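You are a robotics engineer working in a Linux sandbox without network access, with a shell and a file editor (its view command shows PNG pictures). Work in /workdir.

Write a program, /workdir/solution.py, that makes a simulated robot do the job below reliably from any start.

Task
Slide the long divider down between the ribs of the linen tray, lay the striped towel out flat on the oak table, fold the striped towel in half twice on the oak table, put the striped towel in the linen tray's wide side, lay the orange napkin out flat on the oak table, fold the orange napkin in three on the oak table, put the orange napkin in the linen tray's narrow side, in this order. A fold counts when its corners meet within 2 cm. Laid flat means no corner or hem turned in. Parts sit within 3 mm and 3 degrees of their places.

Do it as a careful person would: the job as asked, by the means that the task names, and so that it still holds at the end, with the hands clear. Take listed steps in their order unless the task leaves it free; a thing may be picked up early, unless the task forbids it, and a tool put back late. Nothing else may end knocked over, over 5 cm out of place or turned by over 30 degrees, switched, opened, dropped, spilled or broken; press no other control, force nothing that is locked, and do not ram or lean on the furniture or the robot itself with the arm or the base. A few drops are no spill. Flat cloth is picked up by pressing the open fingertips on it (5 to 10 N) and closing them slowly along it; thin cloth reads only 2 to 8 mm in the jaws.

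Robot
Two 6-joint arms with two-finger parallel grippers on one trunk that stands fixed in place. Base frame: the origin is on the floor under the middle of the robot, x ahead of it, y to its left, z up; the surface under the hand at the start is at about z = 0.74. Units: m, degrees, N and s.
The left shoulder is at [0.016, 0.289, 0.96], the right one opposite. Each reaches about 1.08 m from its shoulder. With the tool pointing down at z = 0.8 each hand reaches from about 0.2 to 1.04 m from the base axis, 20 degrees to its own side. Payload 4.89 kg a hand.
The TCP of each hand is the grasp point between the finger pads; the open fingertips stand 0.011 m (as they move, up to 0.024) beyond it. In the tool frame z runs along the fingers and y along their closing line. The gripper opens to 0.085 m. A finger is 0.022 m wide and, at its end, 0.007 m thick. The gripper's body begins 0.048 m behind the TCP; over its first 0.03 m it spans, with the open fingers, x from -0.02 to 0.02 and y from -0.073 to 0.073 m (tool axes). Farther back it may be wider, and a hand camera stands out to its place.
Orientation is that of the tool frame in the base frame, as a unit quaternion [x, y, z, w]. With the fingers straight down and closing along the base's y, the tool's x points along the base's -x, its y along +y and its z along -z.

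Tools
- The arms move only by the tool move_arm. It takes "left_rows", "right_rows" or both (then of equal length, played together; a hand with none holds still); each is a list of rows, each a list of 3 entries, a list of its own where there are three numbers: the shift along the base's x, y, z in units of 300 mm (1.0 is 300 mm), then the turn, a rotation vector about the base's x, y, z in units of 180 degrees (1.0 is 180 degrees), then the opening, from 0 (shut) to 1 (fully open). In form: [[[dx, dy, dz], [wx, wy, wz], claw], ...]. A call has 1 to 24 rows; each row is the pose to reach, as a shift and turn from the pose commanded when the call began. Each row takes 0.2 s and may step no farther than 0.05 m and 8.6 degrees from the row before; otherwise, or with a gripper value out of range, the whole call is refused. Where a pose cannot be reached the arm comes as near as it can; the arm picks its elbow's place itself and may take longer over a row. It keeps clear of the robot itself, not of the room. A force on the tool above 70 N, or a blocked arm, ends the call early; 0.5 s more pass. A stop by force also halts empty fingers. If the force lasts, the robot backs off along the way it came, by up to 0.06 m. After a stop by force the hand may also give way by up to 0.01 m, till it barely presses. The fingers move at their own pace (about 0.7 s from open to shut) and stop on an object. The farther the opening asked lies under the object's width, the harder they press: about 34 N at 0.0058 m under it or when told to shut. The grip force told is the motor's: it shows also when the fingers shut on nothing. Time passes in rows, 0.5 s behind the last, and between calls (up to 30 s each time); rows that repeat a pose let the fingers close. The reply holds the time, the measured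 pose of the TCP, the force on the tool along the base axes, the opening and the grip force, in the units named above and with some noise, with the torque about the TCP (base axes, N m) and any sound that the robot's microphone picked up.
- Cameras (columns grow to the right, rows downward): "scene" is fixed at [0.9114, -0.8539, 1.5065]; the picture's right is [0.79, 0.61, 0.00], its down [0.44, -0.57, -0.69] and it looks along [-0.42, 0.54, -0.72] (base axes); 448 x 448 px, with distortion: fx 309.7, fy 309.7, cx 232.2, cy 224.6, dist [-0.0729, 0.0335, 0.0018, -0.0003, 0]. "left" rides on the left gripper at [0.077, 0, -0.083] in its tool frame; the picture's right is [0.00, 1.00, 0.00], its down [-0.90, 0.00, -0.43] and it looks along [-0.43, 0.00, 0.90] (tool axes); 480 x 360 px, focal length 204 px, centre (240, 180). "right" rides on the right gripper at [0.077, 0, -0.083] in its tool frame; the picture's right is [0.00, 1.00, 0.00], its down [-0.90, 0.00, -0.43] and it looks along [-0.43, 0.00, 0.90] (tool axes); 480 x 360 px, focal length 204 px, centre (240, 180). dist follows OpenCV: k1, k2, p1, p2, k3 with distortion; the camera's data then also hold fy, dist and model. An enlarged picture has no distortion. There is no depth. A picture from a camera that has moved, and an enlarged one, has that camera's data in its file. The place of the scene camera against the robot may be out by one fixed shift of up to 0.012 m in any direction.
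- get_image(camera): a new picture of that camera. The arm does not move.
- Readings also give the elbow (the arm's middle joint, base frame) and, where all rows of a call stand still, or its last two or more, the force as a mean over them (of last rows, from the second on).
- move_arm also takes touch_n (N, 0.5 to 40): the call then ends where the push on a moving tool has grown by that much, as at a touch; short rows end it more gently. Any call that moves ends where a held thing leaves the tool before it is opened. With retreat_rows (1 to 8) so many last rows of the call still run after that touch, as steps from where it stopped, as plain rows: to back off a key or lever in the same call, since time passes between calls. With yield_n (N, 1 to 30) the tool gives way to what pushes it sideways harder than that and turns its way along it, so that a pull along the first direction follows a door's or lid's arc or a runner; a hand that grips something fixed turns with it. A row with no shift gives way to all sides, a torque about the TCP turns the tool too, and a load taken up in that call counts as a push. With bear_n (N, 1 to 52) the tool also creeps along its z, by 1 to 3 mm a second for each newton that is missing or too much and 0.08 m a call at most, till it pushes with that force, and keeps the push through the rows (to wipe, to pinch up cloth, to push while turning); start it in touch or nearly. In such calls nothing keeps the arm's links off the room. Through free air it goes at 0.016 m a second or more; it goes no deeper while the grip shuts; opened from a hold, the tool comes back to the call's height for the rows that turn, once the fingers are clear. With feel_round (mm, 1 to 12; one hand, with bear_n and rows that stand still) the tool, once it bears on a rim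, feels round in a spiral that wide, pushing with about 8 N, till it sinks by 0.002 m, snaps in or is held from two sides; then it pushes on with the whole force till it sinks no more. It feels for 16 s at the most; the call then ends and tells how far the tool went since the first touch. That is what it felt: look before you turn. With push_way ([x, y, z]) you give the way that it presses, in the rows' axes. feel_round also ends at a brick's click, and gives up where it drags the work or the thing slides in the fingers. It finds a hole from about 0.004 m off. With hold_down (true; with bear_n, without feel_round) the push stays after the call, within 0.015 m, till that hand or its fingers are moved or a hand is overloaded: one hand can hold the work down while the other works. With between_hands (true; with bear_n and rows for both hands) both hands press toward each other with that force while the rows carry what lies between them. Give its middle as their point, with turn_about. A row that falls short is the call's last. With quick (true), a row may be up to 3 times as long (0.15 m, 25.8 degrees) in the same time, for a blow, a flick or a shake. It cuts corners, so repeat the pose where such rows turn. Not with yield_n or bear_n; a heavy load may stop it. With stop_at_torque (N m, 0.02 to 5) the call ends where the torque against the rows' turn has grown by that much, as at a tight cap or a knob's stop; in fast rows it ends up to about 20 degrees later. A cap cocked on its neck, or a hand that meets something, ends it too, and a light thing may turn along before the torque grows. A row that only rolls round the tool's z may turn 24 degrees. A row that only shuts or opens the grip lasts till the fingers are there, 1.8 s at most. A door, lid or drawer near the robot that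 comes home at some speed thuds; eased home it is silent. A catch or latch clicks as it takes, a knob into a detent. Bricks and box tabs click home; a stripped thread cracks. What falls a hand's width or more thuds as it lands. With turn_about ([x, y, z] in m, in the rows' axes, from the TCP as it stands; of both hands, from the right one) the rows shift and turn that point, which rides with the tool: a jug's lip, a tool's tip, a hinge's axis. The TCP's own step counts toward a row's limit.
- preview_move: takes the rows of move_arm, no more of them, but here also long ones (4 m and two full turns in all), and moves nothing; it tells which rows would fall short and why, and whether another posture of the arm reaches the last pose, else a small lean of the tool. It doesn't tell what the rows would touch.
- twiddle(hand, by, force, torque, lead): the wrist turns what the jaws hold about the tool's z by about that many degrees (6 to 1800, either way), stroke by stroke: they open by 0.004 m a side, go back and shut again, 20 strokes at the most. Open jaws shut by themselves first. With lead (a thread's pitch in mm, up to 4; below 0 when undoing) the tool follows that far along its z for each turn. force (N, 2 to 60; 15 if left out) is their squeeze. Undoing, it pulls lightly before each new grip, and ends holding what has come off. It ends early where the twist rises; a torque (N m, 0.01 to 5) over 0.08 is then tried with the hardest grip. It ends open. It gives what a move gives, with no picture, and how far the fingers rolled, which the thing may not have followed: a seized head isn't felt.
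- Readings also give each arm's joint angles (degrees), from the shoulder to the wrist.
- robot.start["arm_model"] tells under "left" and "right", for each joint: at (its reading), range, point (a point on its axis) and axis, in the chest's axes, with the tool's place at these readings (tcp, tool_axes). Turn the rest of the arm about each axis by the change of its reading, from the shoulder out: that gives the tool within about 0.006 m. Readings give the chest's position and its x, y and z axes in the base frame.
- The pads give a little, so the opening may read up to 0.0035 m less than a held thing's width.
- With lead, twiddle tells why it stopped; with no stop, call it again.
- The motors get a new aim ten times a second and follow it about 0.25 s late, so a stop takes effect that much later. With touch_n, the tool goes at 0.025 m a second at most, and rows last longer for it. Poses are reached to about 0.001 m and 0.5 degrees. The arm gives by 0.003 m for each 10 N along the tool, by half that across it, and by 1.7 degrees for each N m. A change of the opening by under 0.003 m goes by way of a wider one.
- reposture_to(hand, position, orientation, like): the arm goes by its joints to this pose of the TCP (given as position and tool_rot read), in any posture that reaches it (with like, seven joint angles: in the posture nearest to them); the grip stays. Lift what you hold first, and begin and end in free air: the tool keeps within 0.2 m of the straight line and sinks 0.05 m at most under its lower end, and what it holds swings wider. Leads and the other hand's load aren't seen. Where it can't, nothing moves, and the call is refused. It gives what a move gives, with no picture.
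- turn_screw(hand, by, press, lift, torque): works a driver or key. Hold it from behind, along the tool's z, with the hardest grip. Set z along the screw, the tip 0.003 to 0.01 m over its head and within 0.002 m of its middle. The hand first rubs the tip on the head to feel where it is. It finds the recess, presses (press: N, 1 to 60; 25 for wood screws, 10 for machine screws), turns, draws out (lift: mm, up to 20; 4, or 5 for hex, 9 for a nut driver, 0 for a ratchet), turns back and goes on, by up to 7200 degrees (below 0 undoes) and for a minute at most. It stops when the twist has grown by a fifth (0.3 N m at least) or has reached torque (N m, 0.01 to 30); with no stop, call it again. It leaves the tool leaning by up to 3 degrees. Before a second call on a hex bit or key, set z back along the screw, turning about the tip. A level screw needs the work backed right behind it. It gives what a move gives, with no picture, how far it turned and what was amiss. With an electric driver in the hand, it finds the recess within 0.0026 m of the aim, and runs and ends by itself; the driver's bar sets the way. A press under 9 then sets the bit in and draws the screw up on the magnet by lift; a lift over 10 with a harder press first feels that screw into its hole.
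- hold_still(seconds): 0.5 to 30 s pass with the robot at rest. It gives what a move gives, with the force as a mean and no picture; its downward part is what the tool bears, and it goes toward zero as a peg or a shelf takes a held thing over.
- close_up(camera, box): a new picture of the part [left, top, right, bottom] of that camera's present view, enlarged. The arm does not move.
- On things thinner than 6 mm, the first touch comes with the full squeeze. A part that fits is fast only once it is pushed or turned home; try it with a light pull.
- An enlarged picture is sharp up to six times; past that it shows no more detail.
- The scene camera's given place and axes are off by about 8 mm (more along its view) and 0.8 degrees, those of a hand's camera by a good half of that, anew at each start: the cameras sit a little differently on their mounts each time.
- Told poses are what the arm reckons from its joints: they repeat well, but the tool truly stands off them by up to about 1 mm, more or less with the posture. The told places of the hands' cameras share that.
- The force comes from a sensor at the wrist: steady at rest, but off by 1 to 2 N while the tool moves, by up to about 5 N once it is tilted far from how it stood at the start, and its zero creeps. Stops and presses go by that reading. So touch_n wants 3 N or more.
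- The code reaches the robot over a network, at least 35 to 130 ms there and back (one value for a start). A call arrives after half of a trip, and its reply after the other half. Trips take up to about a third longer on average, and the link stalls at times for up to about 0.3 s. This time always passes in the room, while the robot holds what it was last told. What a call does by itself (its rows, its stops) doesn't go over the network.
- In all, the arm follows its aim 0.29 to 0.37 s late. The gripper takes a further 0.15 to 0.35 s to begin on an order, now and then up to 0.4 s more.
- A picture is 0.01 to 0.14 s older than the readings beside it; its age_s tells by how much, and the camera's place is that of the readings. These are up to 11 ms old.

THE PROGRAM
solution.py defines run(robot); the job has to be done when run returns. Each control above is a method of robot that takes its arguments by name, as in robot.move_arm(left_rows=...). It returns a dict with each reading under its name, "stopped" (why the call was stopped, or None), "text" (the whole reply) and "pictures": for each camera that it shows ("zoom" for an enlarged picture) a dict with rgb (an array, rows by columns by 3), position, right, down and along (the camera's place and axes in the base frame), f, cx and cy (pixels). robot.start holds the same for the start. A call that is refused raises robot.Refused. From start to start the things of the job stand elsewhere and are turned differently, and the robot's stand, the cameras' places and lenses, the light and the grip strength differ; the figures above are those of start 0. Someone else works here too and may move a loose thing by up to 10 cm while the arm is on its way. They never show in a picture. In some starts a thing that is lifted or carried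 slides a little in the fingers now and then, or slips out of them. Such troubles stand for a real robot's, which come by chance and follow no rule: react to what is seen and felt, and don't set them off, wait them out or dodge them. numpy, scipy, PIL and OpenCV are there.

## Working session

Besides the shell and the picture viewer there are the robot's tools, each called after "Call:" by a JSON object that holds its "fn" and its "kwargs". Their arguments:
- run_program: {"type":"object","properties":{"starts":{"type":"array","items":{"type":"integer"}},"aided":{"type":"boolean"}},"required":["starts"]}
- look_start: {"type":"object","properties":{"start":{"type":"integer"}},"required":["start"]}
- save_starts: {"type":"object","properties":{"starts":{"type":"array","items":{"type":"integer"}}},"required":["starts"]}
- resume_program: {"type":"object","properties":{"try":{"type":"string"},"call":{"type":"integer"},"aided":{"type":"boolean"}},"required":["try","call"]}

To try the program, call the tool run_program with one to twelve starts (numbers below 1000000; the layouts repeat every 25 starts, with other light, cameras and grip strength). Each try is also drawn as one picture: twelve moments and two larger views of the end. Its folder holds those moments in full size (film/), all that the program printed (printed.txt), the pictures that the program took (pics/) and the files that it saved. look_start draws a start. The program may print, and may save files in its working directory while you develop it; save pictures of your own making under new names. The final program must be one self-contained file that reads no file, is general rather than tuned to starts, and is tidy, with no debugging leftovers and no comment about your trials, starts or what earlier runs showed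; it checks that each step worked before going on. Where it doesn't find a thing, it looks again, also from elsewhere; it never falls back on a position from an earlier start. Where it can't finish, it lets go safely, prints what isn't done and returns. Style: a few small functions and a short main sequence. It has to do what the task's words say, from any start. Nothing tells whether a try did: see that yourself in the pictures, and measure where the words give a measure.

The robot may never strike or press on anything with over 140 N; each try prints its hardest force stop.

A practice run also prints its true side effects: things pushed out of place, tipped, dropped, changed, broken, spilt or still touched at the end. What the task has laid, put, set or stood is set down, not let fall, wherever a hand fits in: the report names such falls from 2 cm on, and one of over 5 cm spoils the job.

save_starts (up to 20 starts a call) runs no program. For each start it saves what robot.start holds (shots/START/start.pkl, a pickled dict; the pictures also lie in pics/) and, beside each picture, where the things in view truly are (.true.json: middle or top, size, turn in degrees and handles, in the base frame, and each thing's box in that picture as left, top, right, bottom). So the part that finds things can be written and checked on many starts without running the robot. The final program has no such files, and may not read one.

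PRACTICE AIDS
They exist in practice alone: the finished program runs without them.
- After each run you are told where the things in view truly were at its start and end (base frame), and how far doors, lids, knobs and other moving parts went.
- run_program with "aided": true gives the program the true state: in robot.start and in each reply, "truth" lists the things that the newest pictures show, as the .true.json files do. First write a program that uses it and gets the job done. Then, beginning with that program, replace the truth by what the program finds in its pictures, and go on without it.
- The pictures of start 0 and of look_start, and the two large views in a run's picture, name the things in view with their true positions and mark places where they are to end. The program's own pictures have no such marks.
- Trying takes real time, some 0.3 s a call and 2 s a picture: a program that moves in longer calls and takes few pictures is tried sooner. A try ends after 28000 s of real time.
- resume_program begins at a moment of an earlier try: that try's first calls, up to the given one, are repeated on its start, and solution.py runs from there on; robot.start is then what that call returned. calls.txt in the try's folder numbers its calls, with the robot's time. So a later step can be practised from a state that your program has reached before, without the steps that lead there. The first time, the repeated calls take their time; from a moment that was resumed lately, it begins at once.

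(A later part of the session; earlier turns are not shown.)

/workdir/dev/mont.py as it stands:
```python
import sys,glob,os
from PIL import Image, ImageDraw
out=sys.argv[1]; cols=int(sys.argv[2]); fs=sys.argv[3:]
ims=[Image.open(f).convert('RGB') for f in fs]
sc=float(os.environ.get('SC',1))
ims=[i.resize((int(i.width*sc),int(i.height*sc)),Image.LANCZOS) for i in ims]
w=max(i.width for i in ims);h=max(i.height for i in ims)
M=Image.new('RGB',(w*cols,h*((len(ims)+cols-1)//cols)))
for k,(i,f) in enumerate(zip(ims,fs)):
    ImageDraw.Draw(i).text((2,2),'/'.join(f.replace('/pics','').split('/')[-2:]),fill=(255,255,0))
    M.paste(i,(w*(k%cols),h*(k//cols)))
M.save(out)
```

Call:
{"fn": "run_program", "kwargs": {"starts": [2,3,5,6,14,9,11,23,1,4,12,15], "aided": true}}

```text
start 2: the program ran to its end; ended at 124 s after 64 calls; force stops 0; side effects: none; picture: runs/012_start2/film.png
truly, at the start (base frame, m): linen tray middle [0.662, 0.382, 0.762], turned -88.0 degrees; long divider middle [0.684, 0.641, 0.777], turned 2.0 degrees; striped towel middle [0.83, -0.22, 0.745], its own corners [[0.747, -0.079, 0.741], [0.749, -0.364, 0.741], [0.952, -0.356, 0.741], [0.918, -0.072, 0.741]], 48% lying open; oak table top [0.63, 0.22, 0.74], turned -90.0 degrees; linen tray's wide side top [0.66, 0.453, 0.745], turned -88.0 degrees; orange napkin middle [0.849, 0.046, 0.744], its own corners [[0.712, 0.045, 0.741], [0.965, -0.018, 0.741], [0.994, 0.108, 0.741], [0.734, 0.134, 0.741]], 52% lying open; linen tray's narrow side top [0.665, 0.281, 0.745], turned -88.0 degrees; divider stand middle [0.684, 0.641, 0.755], turned 2.0 degrees
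truly, at the end (base frame, m): linen tray middle [0.662, 0.382, 0.762], turned -88.0 degrees; long divider middle [0.684, 0.641, 0.777], turned 2.0 degrees; striped towel middle [0.643, 0.383, 0.759], its own corners [[0.672, 0.383, 0.746], [0.724, 0.423, 0.76], [0.66, 0.217, 0.748], [0.65, 0.214, 0.752]], 26% lying open; oak table top [0.63, 0.22, 0.74], turned -90.0 degrees; linen tray's wide side top [0.66, 0.453, 0.745], turned -88.0 degrees; orange napkin middle [0.849, 0.046, 0.744], its own corners [[0.712, 0.045, 0.741], [0.965, -0.018, 0.741], [0.994, 0.108, 0.741], [0.734, 0.134, 0.741]], 52% lying open; linen tray's narrow side top [0.665, 0.281, 0.745], turned -88.0 degrees; teal t-shirt middle [0.439, -0.559, 0.773], its own corners (two of the hem, then the upper outer ends) [[0.484, -0.553, 0.743], [0.443, -0.547, 0.741], [0.392, -0.487, 0.741], [0.458, -0.661, 0.741]], the middle of its top edge [0.385, -0.573, 0.747], 21% lying open; divider stand middle [0.684, 0.641, 0.755], turned 2.0 degrees; folded yellow t-shirt middle [0.715, -0.555, 0.771], turned -89.0 degrees; folded yellow t-shirt middle [0.725, -0.551, 0.75], turned -91.0 degrees

start 3: the program ran to its end; ended at 195 s after 103 calls; force stops 0; side effects: none; picture: runs/012_start3/film.png
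truly, at the start (base frame, m): linen tray middle [0.657, 0.279, 0.762], turned -91.0 degrees; long divider middle [0.694, 0.562, 0.777], turned 5.0 degrees; striped towel middle [0.84, -0.324, 0.745], its own corners [[0.772, -0.177, 0.741], [0.748, -0.461, 0.741], [0.951, -0.47, 0.741], [0.941, -0.185, 0.741]], 49% lying open; oak table top [0.63, 0.12, 0.74], turned -90.0 degrees; linen tray's wide side top [0.658, 0.35, 0.745], turned -91.0 degrees; orange napkin middle [0.801, -0.022, 0.744], its own corners [[0.676, -0.074, 0.741], [0.933, -0.03, 0.741], [0.906, 0.095, 0.741], [0.658, 0.006, 0.741]], 52% lying open; linen tray's narrow side top [0.655, 0.178, 0.745], turned -91.0 degrees; divider stand middle [0.694, 0.562, 0.755], turned 5.0 degrees
truly, at the end (base frame, m): linen tray middle [0.657, 0.279, 0.762], turned -91.0 degrees; long divider middle [0.694, 0.562, 0.777], turned 5.0 degrees; striped towel middle [0.662, 0.344, 0.765], its own corners [[0.615, 0.272, 0.746], [0.63, 0.242, 0.746], [0.686, 0.238, 0.754], [0.693, 0.279, 0.746]], 24% lying open; oak table top [0.63, 0.12, 0.74], turned -90.0 degrees; linen tray's wide side top [0.658, 0.35, 0.745], turned -91.0 degrees; orange napkin middle [0.801, -0.022, 0.744], its own corners [[0.676, -0.074, 0.741], [0.933, -0.03, 0.741], [0.906, 0.095, 0.741], [0.658, 0.006, 0.741]], 52% lying open; linen tray's narrow side top [0.655, 0.178, 0.745], turned -91.0 degrees; teal t-shirt middle [0.439, -0.659, 0.773], its own corners (two of the hem, then the upper outer ends) [[0.484, -0.653, 0.743], [0.443, -0.647, 0.741], [0.392, -0.587, 0.741], [0.458, -0.761, 0.741]], the middle of its top edge [0.385, -0.673, 0.747], 21% lying open; divider stand middle [0.694, 0.562, 0.755], turned 5.0 degrees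; folded yellow t-shirt middle [0.715, -0.655, 0.771], turned -89.0 degrees; folded yellow t-shirt middle [0.725, -0.651, 0.75], turned -91.0 degrees

start 5: the program ran to its end; ended at 240 s after 126 calls; force stops 0; side effects: none; picture: runs/012_start5/film.png
truly, at the start (base frame, m): linen tray middle [0.619, 0.294, 0.762], turned -88.0 degrees; long divider middle [0.621, 0.555, 0.777], turned 7.0 degrees; striped towel middle [0.739, -0.323, 0.745], its own corners [[0.673, -0.175, 0.741], [0.64, -0.459, 0.741], [0.848, -0.472, 0.741], [0.842, -0.186, 0.741]], 49% lying open; oak table top [0.58, 0.12, 0.74], turned -90.0 degrees; linen tray's wide side top [0.617, 0.365, 0.745], turned -88.0 degrees; orange napkin middle [0.796, -0.032, 0.744], its own corners [[0.66, -0.022, 0.741], [0.907, -0.104, 0.741], [0.946, 0.018, 0.741], [0.688, 0.065, 0.741]], 52% lying open; linen tray's narrow side top [0.623, 0.193, 0.745], turned -88.0 degrees; divider stand middle [0.621, 0.555, 0.755], turned 7.0 degrees
truly, at the end (base frame, m): linen tray middle [0.619, 0.294, 0.762], turned -88.0 degrees; long divider middle [0.621, 0.555, 0.777], turned 7.0 degrees; striped towel middle [0.604, 0.39, 0.763], its own corners [[0.678, 0.334, 0.746], [0.662, 0.427, 0.752], [0.644, 0.369, 0.746], [0.641, 0.368, 0.759]], 21% lying open; oak table top [0.58, 0.12, 0.74], turned -90.0 degrees; linen tray's wide side top [0.617, 0.365, 0.745], turned -88.0 degrees; orange napkin middle [0.796, -0.032, 0.744], its own corners [[0.66, -0.022, 0.741], [0.907, -0.104, 0.741], [0.946, 0.018, 0.741], [0.688, 0.065, 0.741]], 52% lying open; linen tray's narrow side top [0.623, 0.193, 0.745], turned -88.0 degrees; teal t-shirt middle [0.389, -0.659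, 0.773], its own corners (two of the hem, then the upper outer ends) [[0.434, -0.653, 0.743], [0.393, -0.647, 0.741], [0.342, -0.587, 0.741], [0.408, -0.761, 0.741]], the middle of its top edge [0.335, -0.673, 0.747], 21% lying open; divider stand middle [0.621, 0.555, 0.755], turned 7.0 degrees; folded yellow t-shirt middle [0.665, -0.655, 0.771], turned -89.0 degrees; folded yellow t-shirt middle [0.675, -0.651, 0.75], turned -91.0 degrees

start 6: the program ran to its end; ended at 219 s after 114 calls; force stops 0; side effects: none; picture: runs/012_start6/film.png
truly, at the start (base frame, m): linen tray middle [0.73, 0.33, 0.762], turned -86.0 degrees; long divider middle [0.768, 0.616, 0.777], turned -11.0 degrees; striped towel middle [0.824, -0.284, 0.745], its own corners [[0.755, -0.138, 0.741], [0.735, -0.422, 0.741], [0.937, -0.428, 0.741], [0.922, -0.143, 0.741]], 49% lying open; oak table top [0.68, 0.17, 0.74], turned -90.0 degrees; linen tray's wide side top [0.725, 0.401, 0.745], turned -86.0 degrees; orange napkin middle [0.839, -0.003, 0.744], its own corners [[0.724, -0.08, 0.741], [0.972, 0.007, 0.741], [0.927, 0.129, 0.741], [0.694, 0.008, 0.741]], 52% lying open; linen tray's narrow side top [0.737, 0.229, 0.745], turned -86.0 degrees
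truly, at the end (base frame, m): linen tray middle [0.73, 0.33, 0.762], turned -86.0 degrees; long divider middle [0.768, 0.616, 0.777], turned -11.0 degrees; striped towel middle [0.73, 0.244, 0.768], its own corners [[0.718, 0.467, 0.746], [0.732, 0.275, 0.748], [0.639, 0.136, 0.741], [0.768, 0.144, 0.769]], 34% lying open; oak table top [0.68, 0.17, 0.74], turned -90.0 degrees; linen tray's wide side top [0.725, 0.401, 0.745], turned -86.0 degrees; orange napkin middle [0.839, -0.003, 0.744], its own corners [[0.723, -0.079, 0.741], [0.972, 0.007, 0.741], [0.927, 0.129, 0.741], [0.694, 0.008, 0.741]], 52% lying open; linen tray's narrow side top [0.737, 0.229, 0.745], turned -86.0 degrees; teal t-shirt middle [0.489, -0.609, 0.773], its own corners (two of the hem, then the upper outer ends) [[0.534, -0.603, 0.743], [0.493, -0.597, 0.741], [0.442, -0.537, 0.741], [0.508, -0.711, 0.741]], the middle of its top edge [0.435, -0.623, 0.747], 21% lying open; divider stand middle [0.768, 0.616, 0.755], turned -11.0 degrees; folded yellow t-shirt middle [0.765, -0.605, 0.771], turned -89.0 degrees; folded yellow t-shirt middle [0.775, -0.601, 0.75], turned -91.0 degrees

start 14: the program ran to its end; ended at 233 s after 117 calls; force stops 0; side effects: none; picture: runs/012_start14/film.png
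truly, at the start (base frame, m): linen tray middle [0.704, 0.284, 0.762], turned -87.0 degrees; long divider middle [0.755, 0.558, 0.777], turned -4.0 degrees; striped towel middle [0.879, -0.327, 0.745], its own corners [[0.797, -0.188, 0.741], [0.8, -0.471, 0.741], [1.002, -0.462, 0.741], [0.966, -0.179, 0.741]], 48% lying open; oak table top [0.68, 0.12, 0.74], turned -90.0 degrees; linen tray's wide side top [0.7, 0.355, 0.745], turned -87.0 degrees; orange napkin middle [0.869, -0.046, 0.744], its own corners [[0.745, -0.105, 0.741], [1.001, -0.054, 0.741], [0.974, 0.072, 0.741], [0.726, -0.015, 0.741]], 52% lying open; linen tray's narrow side top [0.709, 0.183, 0.745], turned -87.0 degrees; divider stand middle [0.755, 0.558, 0.755], turned -4.0 degrees
truly, at the end (base frame, m): linen tray middle [0.704, 0.284, 0.762], turned -87.0 degrees; long divider middle [0.755, 0.558, 0.777], turned -4.0 degrees; striped towel middle [0.689, 0.339, 0.766], its own corners [[0.599, 0.187, 0.746], [0.694, 0.238, 0.751], [0.814, 0.379, 0.748], [0.751, 0.284, 0.746]], 26% lying open; oak table top [0.68, 0.12, 0.74], turned -90.0 degrees; linen tray's wide side top [0.7, 0.355, 0.745], turned -87.0 degrees; orange napkin middle [0.869, -0.046, 0.744], its own corners [[0.745, -0.105, 0.741], [1.001, -0.054, 0.741], [0.974, 0.072, 0.741], [0.726, -0.015, 0.741]], 52% lying open; linen tray's narrow side top [0.709, 0.183, 0.745], turned -87.0 degrees; teal t-shirt middle [0.489, -0.659, 0.773], its own corners (two of the hem, then the upper outer ends) [[0.534, -0.653, 0.743], [0.493, -0.647, 0.741], [0.442, -0.587, 0.741], [0.508, -0.761, 0.741]], the middle of its top edge [0.435, -0.673, 0.747], 21% lying open; divider stand middle [0.755, 0.558, 0.755], turned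 -4.0 degrees; folded yellow t-shirt middle [0.765, -0.655, 0.771], turned -89.0 degrees; folded yellow t-shirt middle [0.775, -0.651, 0.75], turned -91.0 degrees

start 9: the program ran to its end; ended at 235 s after 122 calls; force stops 0; side effects: none; picture: runs/012_start9/film.png
truly, at the start (base frame, m): linen tray middle [0.712, 0.38, 0.762], turned -92.0 degrees; long divider middle [0.732, 0.618, 0.777], turned 0.0 degrees; striped towel middle [0.886, -0.227, 0.745], its own corners [[0.815, -0.082, 0.741], [0.799, -0.368, 0.741], [1.001, -0.37, 0.741], [0.983, -0.084, 0.741]], 49% lying open; oak table top [0.68, 0.22, 0.74], turned -90.0 degrees; linen tray's wide side top [0.715, 0.451, 0.745], turned -92.0 degrees; orange napkin middle [0.83, 0.066, 0.747], its own corners [[0.714, -0.011, 0.742], [0.962, 0.057, 0.741], [0.935, 0.179, 0.741], [0.689, 0.085, 0.741]], 46% lying open; linen tray's narrow side top [0.708, 0.279, 0.745], turned -92.0 degrees
truly, at the end (base frame, m): linen tray middle [0.712, 0.38, 0.762], turned -92.0 degrees; long divider middle [0.732, 0.618, 0.777], turned 0.0 degrees; striped towel middle [0.68, 0.441, 0.761], its own corners [[0.728, 0.4, 0.746], [0.714, 0.254, 0.746], [0.801, 0.443, 0.746], [0.709, 0.485, 0.784]], 34% lying open; oak table top [0.68, 0.22, 0.74], turned -90.0 degrees; linen tray's wide side top [0.715, 0.451, 0.745], turned -92.0 degrees; orange napkin middle [0.83, 0.066, 0.747], its own corners [[0.714, -0.011, 0.742], [0.962, 0.057, 0.741], [0.935, 0.179, 0.741], [0.689, 0.085, 0.741]], 46% lying open; linen tray's narrow side top [0.708, 0.279, 0.745], turned -92.0 degrees; teal t-shirt middle [0.489, -0.559, 0.773], its own corners (two of the hem, then the upper outer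 ends) [[0.534, -0.553, 0.743], [0.493, -0.547, 0.741], [0.442, -0.487, 0.741], [0.508, -0.661, 0.741]], the middle of its top edge [0.435, -0.573, 0.747], 21% lying open; divider stand middle [0.732, 0.618, 0.755], turned 0.0 degrees; folded yellow t-shirt middle [0.765, -0.555, 0.771], turned -89.0 degrees; folded yellow t-shirt middle [0.775, -0.551, 0.75], turned -91.0 degrees

start 11: the program ran to its end; ended at 196 s after 116 calls; force stops 0; side effects: ln napkin is still touched; picture: runs/012_start11/film.png
truly, at the start (base frame, m): linen tray middle [0.593, 0.337, 0.762], turned -91.0 degrees; long divider middle [0.626, 0.596, 0.777], turned 2.0 degrees; striped towel middle [0.777, -0.282, 0.745], its own corners [[0.708, -0.136, 0.741], [0.687, -0.421, 0.741], [0.89, -0.427, 0.741], [0.875, -0.141, 0.741]], 48% lying open; oak table top [0.58, 0.17, 0.74], turned -90.0 degrees; linen tray's wide side top [0.594, 0.408, 0.745], turned -91.0 degrees; orange napkin middle [0.724, -0.026, 0.744], its own corners [[0.587, -0.043, 0.741], [0.846, -0.077, 0.741], [0.861, 0.052, 0.741], [0.599, 0.048, 0.741]], 52% lying open; linen tray's narrow side top [0.59, 0.236, 0.745], turned -91.0 degrees
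truly, at the end (base frame, m): linen tray middle [0.593, 0.337, 0.762], turned -91.0 degrees; long divider middle [0.626, 0.596, 0.777], turned 2.0 degrees; striped towel middle [0.777, -0.282, 0.745], its own corners [[0.708, -0.136, 0.741], [0.687, -0.421, 0.741], [0.89, -0.427, 0.741], [0.875, -0.141, 0.741]], 48% lying open; oak table top [0.58, 0.17, 0.74], turned -90.0 degrees; linen tray's wide side top [0.594, 0.408, 0.745], turned -91.0 degrees; orange napkin middle [0.263, -0.06, 0.752], its own corners [[0.205, -0.154, 0.741], [0.358, 0.007, 0.744], [0.356, -0.004, 0.741], [0.176, -0.153, 0.763]], 36% lying open; linen tray's narrow side top [0.59, 0.236, 0.745], turned -91.0 degrees; teal t-shirt middle [0.389, -0.609, 0.773], its own corners (two of the hem, then the upper outer ends) [[0.434, -0.603, 0.743], [0.393, -0.597, 0.741], [0.342, -0.537, 0.741], [0.408, -0.711, 0.741]], the middle of its top edge [0.335, -0.623, 0.747], 21% lying open; folded yellow t-shirt middle [0.665, -0.605, 0.771], turned -89.0 degrees; folded yellow t-shirt middle [0.675, -0.601, 0.75], turned -91.0 degrees
RuntimeError('no grip')

start 23: the program ran to its end; ended at 211 s after 115 calls; force stops 0; side effects: none; picture: runs/012_start23/film.png
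truly, at the start (base frame, m): linen tray middle [0.633, 0.339, 0.762], turned -91.0 degrees; long divider middle [0.652, 0.614, 0.777], turned 1.0 degrees; striped towel middle [0.736, -0.271, 0.745], its own corners [[0.659, -0.129, 0.741], [0.651, -0.412, 0.741], [0.853, -0.412, 0.741], [0.83, -0.127, 0.741]], 48% lying open; oak table top [0.58, 0.17, 0.74], turned -90.0 degrees; linen tray's wide side top [0.633, 0.41, 0.745], turned -91.0 degrees; orange napkin middle [0.793, -0.007, 0.744], its own corners [[0.672, -0.077, 0.742], [0.926, -0.009, 0.741], [0.893, 0.116, 0.741], [0.649, 0.017, 0.741]], 53% lying open; linen tray's narrow side top [0.631, 0.238, 0.745], turned -91.0 degrees; divider stand middle [0.652, 0.614, 0.755], turned 1.0 degrees
truly, at the end (base frame, m): linen tray middle [0.633, 0.339, 0.762], turned -91.0 degrees; long divider middle [0.652, 0.614, 0.777], turned 1.0 degrees; striped towel middle [0.735, -0.272, 0.745], its own corners [[0.647, -0.132, 0.741], [0.651, -0.412, 0.741], [0.853, -0.412, 0.741], [0.83, -0.127, 0.741]], 49% lying open; oak table top [0.58, 0.17, 0.74], turned -90.0 degrees; linen tray's wide side top [0.633, 0.41, 0.745], turned -91.0 degrees; orange napkin middle [0.638, 0.238, 0.76], its own corners [[0.539, 0.214, 0.747], [0.736, 0.229, 0.751], [0.774, 0.214, 0.748], [0.519, 0.2, 0.747]], 29% lying open; linen tray's narrow side top [0.631, 0.238, 0.745], turned -91.0 degrees; teal t-shirt middle [0.389, -0.609, 0.773], its own corners (two of the hem, then the upper outer ends) [[0.434, -0.603, 0.743], [0.393, -0.597, 0.741], [0.342, -0.537, 0.741], [0.408, -0.711, 0.741]], the middle of its top edge [0.335, -0.623, 0.747], 21% lying open; folded yellow t-shirt middle [0.665, -0.605, 0.771], turned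 -89.0 degrees; folded yellow t-shirt middle [0.675, -0.601, 0.75], turned -91.0 degrees

start 1: the program ran to its end; ended at 76 s after 52 calls; force stops 0; side effects: ln napkin is still touched; picture: runs/012_start1/film.png
truly, at the start (base frame, m): linen tray middle [0.653, 0.242, 0.762], turned -90.0 degrees; long divider middle [0.711, 0.519, 0.777], turned 11.0 degrees; striped towel middle [0.779, -0.384, 0.745], its own corners [[0.71, -0.237, 0.741], [0.686, -0.52, 0.741], [0.887, -0.532, 0.741], [0.881, -0.245, 0.741]], 48% lying open; oak table top [0.63, 0.07, 0.74], turned -90.0 degrees; linen tray's wide side top [0.653, 0.313, 0.745], turned -90.0 degrees; orange napkin middle [0.841, -0.095, 0.744], its own corners [[0.729, -0.174, 0.741], [0.974, -0.082, 0.741], [0.927, 0.037, 0.741], [0.696, -0.088, 0.741]], 53% lying open; linen tray's narrow side top [0.653, 0.141, 0.745], turned -90.0 degrees; divider stand middle [0.711, 0.519, 0.755], turned 11.0 degrees
truly, at the end (base frame, m): linen tray middle [0.653, 0.242, 0.762], turned -90.0 degrees; long divider middle [0.711, 0.519, 0.777], turned 11.0 degrees; striped towel middle [0.779, -0.384, 0.745], its own corners [[0.707, -0.238, 0.741], [0.686, -0.52, 0.741], [0.887, -0.532, 0.741], [0.881, -0.245, 0.741]], 48% lying open; oak table top [0.63, 0.07, 0.74], turned -90.0 degrees; linen tray's wide side top [0.653, 0.313, 0.745], turned -90.0 degrees; orange napkin middle [0.451, -0.302, 0.748], its own corners [[0.333, -0.352, 0.741], [0.574, -0.279, 0.741], [0.525, -0.17, 0.741], [0.314, -0.332, 0.744]], 43% lying open; linen tray's narrow side top [0.653, 0.141, 0.745], turned -90.0 degrees; teal t-shirt middle [0.439, -0.709, 0.773], its own corners (two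 of the hem, then the upper outer ends) [[0.484, -0.703, 0.743], [0.443, -0.696, 0.741], [0.392, -0.636, 0.741], [0.458, -0.811, 0.741]], the middle of its top edge [0.385, -0.723, 0.747], 21% lying open
RuntimeError('no grip')

start 4: the program ran to its end; ended at 202 s after 113 calls; force stops 0; side effects: none; picture: runs/012_start4/film.png
truly, at the start (base frame, m): linen tray middle [0.746, 0.24, 0.762], turned -91.0 degrees; long divider middle [0.795, 0.512, 0.777], turned 10.0 degrees; striped towel middle [0.93, -0.379, 0.745], its own corners [[0.862, -0.232, 0.741], [0.837, -0.514, 0.741], [1.039, -0.526, 0.741], [1.032, -0.241, 0.741]], 48% lying open; oak table top [0.73, 0.07, 0.74], turned -90.0 degrees; linen tray's wide side top [0.747, 0.311, 0.745], turned -91.0 degrees; orange napkin middle [0.899, -0.093, 0.744], its own corners [[0.763, -0.097, 0.741], [1.018, -0.153, 0.741], [1.043, -0.027, 0.741], [0.78, -0.009, 0.741]], 52% lying open; linen tray's narrow side top [0.745, 0.139, 0.745], turned -91.0 degrees
truly, at the end (base frame, m): linen tray middle [0.746, 0.24, 0.762], turned -91.0 degrees; long divider middle [0.795, 0.512, 0.777], turned 10.0 degrees; striped towel middle [0.93, -0.379, 0.745], its own corners [[0.862, -0.232, 0.741], [0.837, -0.514, 0.741], [1.039, -0.526, 0.741], [1.032, -0.241, 0.741]], 48% lying open; oak table top [0.73, 0.07, 0.74], turned -90.0 degrees; linen tray's wide side top [0.747, 0.311, 0.745], turned -91.0 degrees; orange napkin middle [0.758, 0.143, 0.757], its own corners [[0.663, 0.084, 0.746], [0.888, 0.14, 0.766], [0.81, 0.154, 0.746], [0.611, 0.128, 0.75]], 35% lying open; linen tray's narrow side top [0.745, 0.139, 0.745], turned -91.0 degrees; teal t-shirt middle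 [0.539, -0.709, 0.773], its own corners (two of the hem, then the upper outer ends) [[0.584, -0.703, 0.743], [0.543, -0.697, 0.741], [0.492, -0.637, 0.741], [0.558, -0.811, 0.741]], the middle of its top edge [0.485, -0.723, 0.747], 21% lying open; divider stand middle [0.795, 0.512, 0.755], turned 10.0 degrees

start 12: the program ran to its end; ended at 226 s after 120 calls; force stops 1, the hardest at 70 N; side effects: none; picture: runs/012_start12/film.png
truly, at the start (base frame, m): linen tray middle [0.663, 0.286, 0.762], turned -87.0 degrees; long divider middle [0.693, 0.541, 0.777], turned 6.0 degrees; striped towel middle [0.83, -0.32, 0.745], its own corners [[0.751, -0.177, 0.741], [0.747, -0.463, 0.741], [0.947, -0.46, 0.741], [0.922, -0.174, 0.741]], 49% lying open; oak table top [0.63, 0.12, 0.74], turned -90.0 degrees; linen tray's wide side top [0.659, 0.357, 0.745], turned -87.0 degrees; orange napkin middle [0.867, -0.045, 0.747], its own corners [[0.732, -0.075, 0.741], [0.987, -0.103, 0.741], [1.004, 0.028, 0.741], [0.741, 0.023, 0.741]], 46% lying open; linen tray's narrow side top [0.668, 0.185, 0.745], turned -87.0 degrees; divider stand middle [0.693, 0.541, 0.755], turned 6.0 degrees
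truly, at the end (base frame, m): linen tray middle [0.663, 0.286, 0.762], turned -87.0 degrees; long divider middle [0.693, 0.541, 0.777], turned 6.0 degrees; striped towel middle [0.83, -0.32, 0.745], its own corners [[0.751, -0.177, 0.741], [0.747, -0.463, 0.741], [0.947, -0.46, 0.741], [0.922, -0.174, 0.741]], 49% lying open; oak table top [0.63, 0.12, 0.74], turned -90.0 degrees; linen tray's wide side top [0.659, 0.357, 0.745], turned -87.0 degrees; orange napkin middle [0.654, 0.183, 0.755], its own corners [[0.51, 0.193, 0.748], [0.759, 0.172, 0.749], [0.766, 0.154, 0.75], [0.527, 0.125, 0.746]], 37% lying open; linen tray's narrow side top [0.668, 0.185, 0.745], turned -87.0 degrees; teal t-shirt middle [0.439, -0.659, 0.773], its own corners (two of the hem, then the upper outer ends) [[0.484, -0.653, 0.743], [0.443, -0.646, 0.741], [0.392, -0.586, 0.741], [0.458, -0.761, 0.741]], the middle of its top edge [0.385, -0.673, 0.747], 21% lying open; folded yellow t-shirt middle [0.715, -0.654, 0.771], turned -89.0 degrees; folded yellow t-shirt middle [0.725, -0.65, 0.75], turned -91.0 degrees; divider stand middle [0.693, 0.541, 0.755], turned 6.0 degrees

start 15: the program ran to its end; ended at 219 s after 127 calls; force stops 0; side effects: ln napkin on the floor; picture: runs/012_start15/film.png
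truly, at the start (base frame, m): linen tray middle [0.715, 0.288, 0.762], turned -93.0 degrees; long divider middle [0.733, 0.567, 0.777], turned 6.0 degrees; striped towel middle [0.849, -0.331, 0.745], its own corners [[0.78, -0.185, 0.741], [0.757, -0.467, 0.741], [0.959, -0.478, 0.741], [0.95, -0.192, 0.741]], 49% lying open; oak table top [0.68, 0.12, 0.74], turned -90.0 degrees; linen tray's wide side top [0.718, 0.359, 0.745], turned -93.0 degrees; orange napkin middle [0.835, -0.08, 0.744], its own corners [[0.707, -0.131, 0.741], [0.967, -0.097, 0.741], [0.949, 0.03, 0.741], [0.695, -0.039, 0.741]], 52% lying open; linen tray's narrow side top [0.71, 0.187, 0.745], turned -93.0 degrees; divider stand middle [0.733, 0.567, 0.755], turned 6.0 degrees
truly, at the end (base frame, m): linen tray middle [0.715, 0.288, 0.762], turned -93.0 degrees; long divider middle [0.733, 0.567, 0.777], turned 6.0 degrees; striped towel middle [0.849, -0.331, 0.745], its own corners [[0.78, -0.185, 0.741], [0.757, -0.467, 0.741], [0.959, -0.478, 0.741], [0.95, -0.192, 0.741]], 49% lying open; oak table top [0.68, 0.12, 0.74], turned -90.0 degrees; linen tray's wide side top [0.718, 0.359, 0.745], turned -93.0 degrees; orange napkin middle [0.24, -0.081, 0.031], its own corners [[0.216, -0.041, 0.108], [0.18, -0.171, 0.024], [0.345, -0.207, 0.011], [0.273, 0.051, 0.002]], 49% lying open; linen tray's narrow side top [0.71, 0.187, 0.745], turned -93.0 degrees; teal t-shirt middle [0.489, -0.659, 0.773], its own corners (two of the hem, then the upper outer ends) [[0.534, -0.653, 0.743], [0.493, -0.647, 0.741], [0.442, -0.587, 0.741], [0.508, -0.761, 0.741]], the middle of its top edge [0.435, -0.673, 0.747], 21% lying open; folded yellow t-shirt middle [0.765, -0.655, 0.771],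 turned -89.0 degrees
RuntimeError('no grip')
```

```bash
cd /workdir; for s in 2 3 5 6 14 9; do echo "== $s"; grep -E "^##|ERR|^\{|!" runs/012_start$s/log.txt | grep -v "bear\|creep" | sed 's/np.float64//g' | cut -c1-130 | grep -v "hang\|carry"; done; SC=0.6 python3 dev/mont.py /tmp/m.png 6 $(for s in 2 3 5 6 14 9; do ls runs/012_start$s/s*_r{dragged,laid,flat,fold1,fold2}.png 2>/dev/null| sort; done)
```

```text
== 2
{'v': 1, 'stag': 0.01, 'lean': 15, 'l1': 118, 'f': 4}
## dragged t 20.2 open 0.74 top 0.779 sides [0.284 0.271 0.305 0.291]
   ! 29.8 left hand out of reach, approached as far as the arm can: row 14 (row 14: joint 3 at its end (1 is at the shoulder); sho
   ! 30.8 left hand out of reach, approached as far as the arm can: row 1 (row 1: joint 3 at its end (1 is at the shoulder); short
## flat t 34.4 open 0.99 top 0.748 sides [0.439 0.292 0.443 0.289]
## laid t 57.9 open 0.49 top 0.765 sides [0.01  0.295 0.005 0.292]
## fold1 t 62.9 open 0.52 top 0.757 sides [0.009 0.294 0.005 0.292]
ERR1 [((0.004302746898868931), (-0.006818091310936946)), ((0.0021233756830780375), (-0.004526729029720349))]
## laid t 85.8 open 0.28 top 0.789 sides [0.195 0.02  0.136 0.158]
## fold2 t 91.3 open 0.29 top 0.788 sides [0.196 0.019 0.136 0.158]
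ERR2 [[-0.015, -0.082, 0.001], [-0.006, -0.065, -0.001], [0.081, 0.04, -0.001], [-0.061, 0.109, -0.001]]
## tray t 123.7 open 0.26 top 0.799 sides [0.171 0.067 0.216 0.011]
ERR3 [[-0.004, 0.074, -0.006], [0.047, 0.114, 0.008], [-0.016, -0.092, -0.004], [-0.026, -0.095, 0.0]]
== 3
{'v': 1, 'stag': 0.014, 'lean': 20, 'l1': 28, 'f': 6}
   ! 9.4 stopped in row 2 (right hand): the held thing left the tool; the commanded pose is now the measured one
## dragged t 22.8 open 0.65 top 0.777 sides [0.212 0.277 0.253 0.284]
   ! 33.1 left hand out of reach, approached as far as the arm can: row 14 (row 14: joint 3 at its end (1 is at the shoulder); sho
   ! 34.3 left hand out of reach, approached as far as the arm can: row 2 (row 2: joint 3 at its end (1 is at the shoulder); short
## flat t 37.3 open 0.9 top 0.752 sides [0.364 0.292 0.371 0.283]
## flat t 50.5 open 0.93 top 0.75 sides [0.376 0.293 0.374 0.287]
   ! 58.6 left hand out of reach, approached as far as the arm can: row 3 (row 3: joint 3 at its end (1 is at the shoulder); short
   ! 59.9 left hand out of reach, approached as far as the arm can: row 2 (row 2: joint 3 at its end (1 is at the shoulder); short
## flat t 62.7 open 0.92 top 0.75 sides [0.374 0.293 0.375 0.285]
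## untucked t 84.5 open 0.66 top 0.774 sides [0.282 0.279 0.278 0.289]
## flat t 98.6 open 0.67 top 0.767 sides [0.286 0.284 0.287 0.293]
## laid t 124.3 open 0.47 top 0.788 sides [0.121 0.23  0.023 0.291]
## fold1 t 130.5 open 0.49 top 0.788 sides [0.121 0.23  0.022 0.292]
ERR1 [((0.09926504638811719), (0.06953740407554011)), ((0.02083326173125406), (-0.007679531602712811))]
## laid t 155.2 open 0.28 top 0.784 sides [0.193 0.158 0.052 0.11 ]
## fold2 t 161.2 open 0.29 top 0.783 sides [0.195 0.162 0.05  0.12 ]
ERR2 [[0.081, 0.101, 0.0], [-0.06, 0.019, 0.0], [-0.062, -0.031, 0.0], [0.041, -0.09, 0.0]]
## tray t 195.0 open 0.24 top 0.795 sides [0.078 0.034 0.057 0.042]
ERR3 [[-0.041, 0.014, -0.002], [-0.026, -0.016, -0.002], [0.03, -0.02, 0.006], [0.037, 0.021, -0.002]]
== 5
{'v': 2, 'stag': 0.014, 'lean': 15, 'l1': 118, 'f': 4}
## dragged t 26.5 open 0.64 top 0.779 sides [0.204 0.273 0.244 0.284]
   ! 36.7 stopped in row 2 (right hand): the held thing left the tool; the commanded pose is now the measured one
## laid t 62.1 open 0.64 top 0.777 sides [0.215 0.283 0.172 0.285]
## flat t 78.1 open 0.74 top 0.763 sides [0.263 0.282 0.194 0.286]
## flat t 91.2 open 0.81 top 0.76 sides [0.312 0.275 0.244 0.289]
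   ! 99.5 left hand out of reach, approached as far as the arm can: row 3 (row 3: joint 3 at its end (1 is at the shoulder); short
   ! 100.5 left hand out of reach, approached as far as the arm can: row 1 (row 1: joint 3 at its end (1 is at the shoulder); shor
## flat t 103.4 open 0.81 top 0.761 sides [0.305 0.279 0.245 0.293]
## untucked t 126.0 open 0.56 top 0.772 sides [0.2   0.277 0.152 0.291]
## flat t 138.8 open 0.63 top 0.764 sides [0.24  0.268 0.233 0.29 ]
   ! 153.7 stopped in row 2 (right hand): the held thing left the tool; the commanded pose is now the measured one
## laid t 172.1 open 0.52 top 0.768 sides [0.032 0.292 0.053 0.294]
## fold1 t 177.3 open 0.56 top 0.759 sides [0.031 0.293 0.053 0.294]
ERR1 [((0.028779790066984428), (-0.01190477566778586)), ((0.05154693358209494), (-0.013817150150559218))]
## laid t 200.7 open 0.3 top 0.771 sides [0.166 0.126 0.082 0.027]
## fold2 t 206.5 open 0.31 top 0.773 sides [0.171 0.13  0.079 0.033]
ERR2 [[-0.025, -0.107, -0.007], [0.054, -0.005, -0.001], [-0.003, 0.049, -0.007], [-0.025, 0.062, 0.014]]
## tray t 240.2 open 0.21 top 0.797 sides [0.052 0.095 0.061 0.013]
ERR3 [[0.022, -0.04, -0.005], [0.006, 0.053, 0.001], [-0.012, -0.005, -0.005], [-0.015, -0.006, 0.008]]
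== 6
{'v': 2, 'stag': 0.01, 'lean': 22, 'l1': 28, 'f': 6}
## dragged t 25.9 open 0.62 top 0.779 sides [0.19  0.258 0.213 0.286]
## laid t 51.4 open 0.61 top 0.774 sides [0.216 0.285 0.17  0.287]
## flat t 63.6 open 0.74 top 0.758 sides [0.263 0.289 0.198 0.289]
## flat t 76.5 open 0.75 top 0.759 sides [0.269 0.275 0.211 0.29 ]
## flat t 90.7 open 0.74 top 0.76 sides [0.27  0.278 0.211 0.29 ]
## untucked t 113.6 open 0.46 top 0.766 sides [0.153 0.286 0.116 0.29 ]
## flat t 125.0 open 0.55 top 0.763 sides [0.227 0.282 0.184 0.28 ]
## laid t 151.4 open 0.43 top 0.77 sides [0.147 0.268 0.102 0.294]
## fold1 t 157.4 open 0.47 top 0.774 sides [0.145 0.27  0.111 0.294]
ERR1 [((0.08832517570699663), (0.11499418827196514)), ((-0.11071740323418977), (0.009036405318368045))]
## laid t 180.1 open 0.28 top 0.791 sides [0.253 0.245 0.032 0.164]
## fold2 t 185.8 open 0.28 top 0.79 sides [0.254 0.246 0.031 0.158]
ERR2 [[0.07, 0.168, 0.001], [-0.053, -0.045, 0.001], [-0.083, -0.036, -0.0], [0.067, -0.086, -0.001]]
## tray t 219.1 open 0.34 top 0.807 sides [0.328 0.193 0.167 0.132]
ERR3 [[0.004, 0.212, -0.005], [0.018, 0.02, -0.003], [-0.075, -0.12, -0.01], [0.054, -0.112, 0.018]]
== 14
{'v': 3, 'stag': 0.018, 'lean': 15, 'l1': 118, 'f': 4}
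## dragged t 23.6 open 0.57 top 0.778 sides [0.2   0.243 0.171 0.288]
   ! 40.8 stopped in row 2 (left hand): the held thing left the tool; the commanded pose is now the measured one
## untucked t 65.4 open 0.29 top 0.783 sides [0.041 0.232 0.115 0.228]
## flat t 77.4 open 0.33 top 0.781 sides [0.039 0.237 0.175 0.274]
## flat t 91.2 open 0.33 top 0.781 sides [0.039 0.238 0.174 0.274]
## flat t 103.5 open 0.33 top 0.781 sides [0.043 0.24  0.174 0.276]
## untucked t 126.9 open 0.32 top 0.781 sides [0.103 0.24  0.093 0.278]
## flat t 140.3 open 0.32 top 0.781 sides [0.108 0.239 0.094 0.278]
## laid t 163.1 open 0.43 top 0.777 sides [0.118 0.223 0.191 0.198]
## fold1 t 168.7 open 0.44 top 0.779 sides [0.111 0.233 0.195 0.2  ]
ERR1 [((-0.10422230418898316), (0.036162291265060355)), ((-0.1778644348936343), (0.07871621688043785))]
## laid t 193.0 open 0.25 top 0.785 sides [0.117 0.123 0.209 0.085]
## fold2 t 199.7 open 0.29 top 0.785 sides [0.112 0.127 0.215 0.086]
ERR2 [[0.029, 0.012, 0.011], [-0.011, 0.132, -0.005], [0.034, -0.078, -0.0], [-0.051, -0.065, -0.005]]
## tray t 232.9 open 0.26 top 0.811 sides [0.18  0.108 0.185 0.114]
ERR3 [[-0.115, -0.085, -0.002], [-0.02, -0.034, 0.003], [0.1, 0.107, 0.0], [0.037, 0.012, -0.002]]
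== 9
{'v': 3, 'stag': 0.014, 'lean': 25, 'l1': 28, 'f': 3}
## dragged t 26.4 open 0.63 top 0.762 sides [0.186 0.293 0.216 0.286]
## untucked t 51.2 open 0.32 top 0.769 sides [0.114 0.295 0.113 0.283]
## flat t 65.1 open 0.54 top 0.769 sides [0.163 0.29  0.277 0.293]
   ! 75.8 right hand out of reach, approached as far as the arm can: row 4 (row 4: joint 3 at its end (1 is at the shoulder); shor
## flat t 81.2 open 0.62 top 0.762 sides [0.24  0.294 0.275 0.293]
## flat t 95.2 open 0.66 top 0.76 sides [0.238 0.294 0.297 0.296]
## untucked t 117.5 open 0.55 top 0.766 sides [0.131 0.285 0.225 0.296]
## flat t 131.4 open 0.56 top 0.766 sides [0.14  0.283 0.227 0.294]
## laid t 156.2 open 0.53 top 0.783 sides [0.281 0.243 0.106 0.275]
## fold1 t 163.9 open 0.55 top 0.783 sides [0.286 0.239 0.111 0.278]
ERR1 [((0.23880118248093163), (0.1573022417059237)), ((0.08626632192716774), (0.06852095811617243))]
## laid t 193.6 open 0.31 top 0.787 sides [0.155 0.238 0.147 0.093]
## fold2 t 199.6 open 0.32 top 0.788 sides [0.145 0.237 0.147 0.084]
ERR2 [[0.013, 0.137, -0.009], [-0.11, -0.065, 0.007], [0.036, -0.075, -0.009], [0.062, 0.002, 0.012]]
## tray t 234.4 open 0.34 top 0.803 sides [0.095 0.147 0.208 0.108]
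ERR3 [[-0.01, 0.005, -0.01], [-0.024, -0.141, -0.01], [0.063, 0.048, -0.01], [-0.029, 0.09, 0.028]]
```

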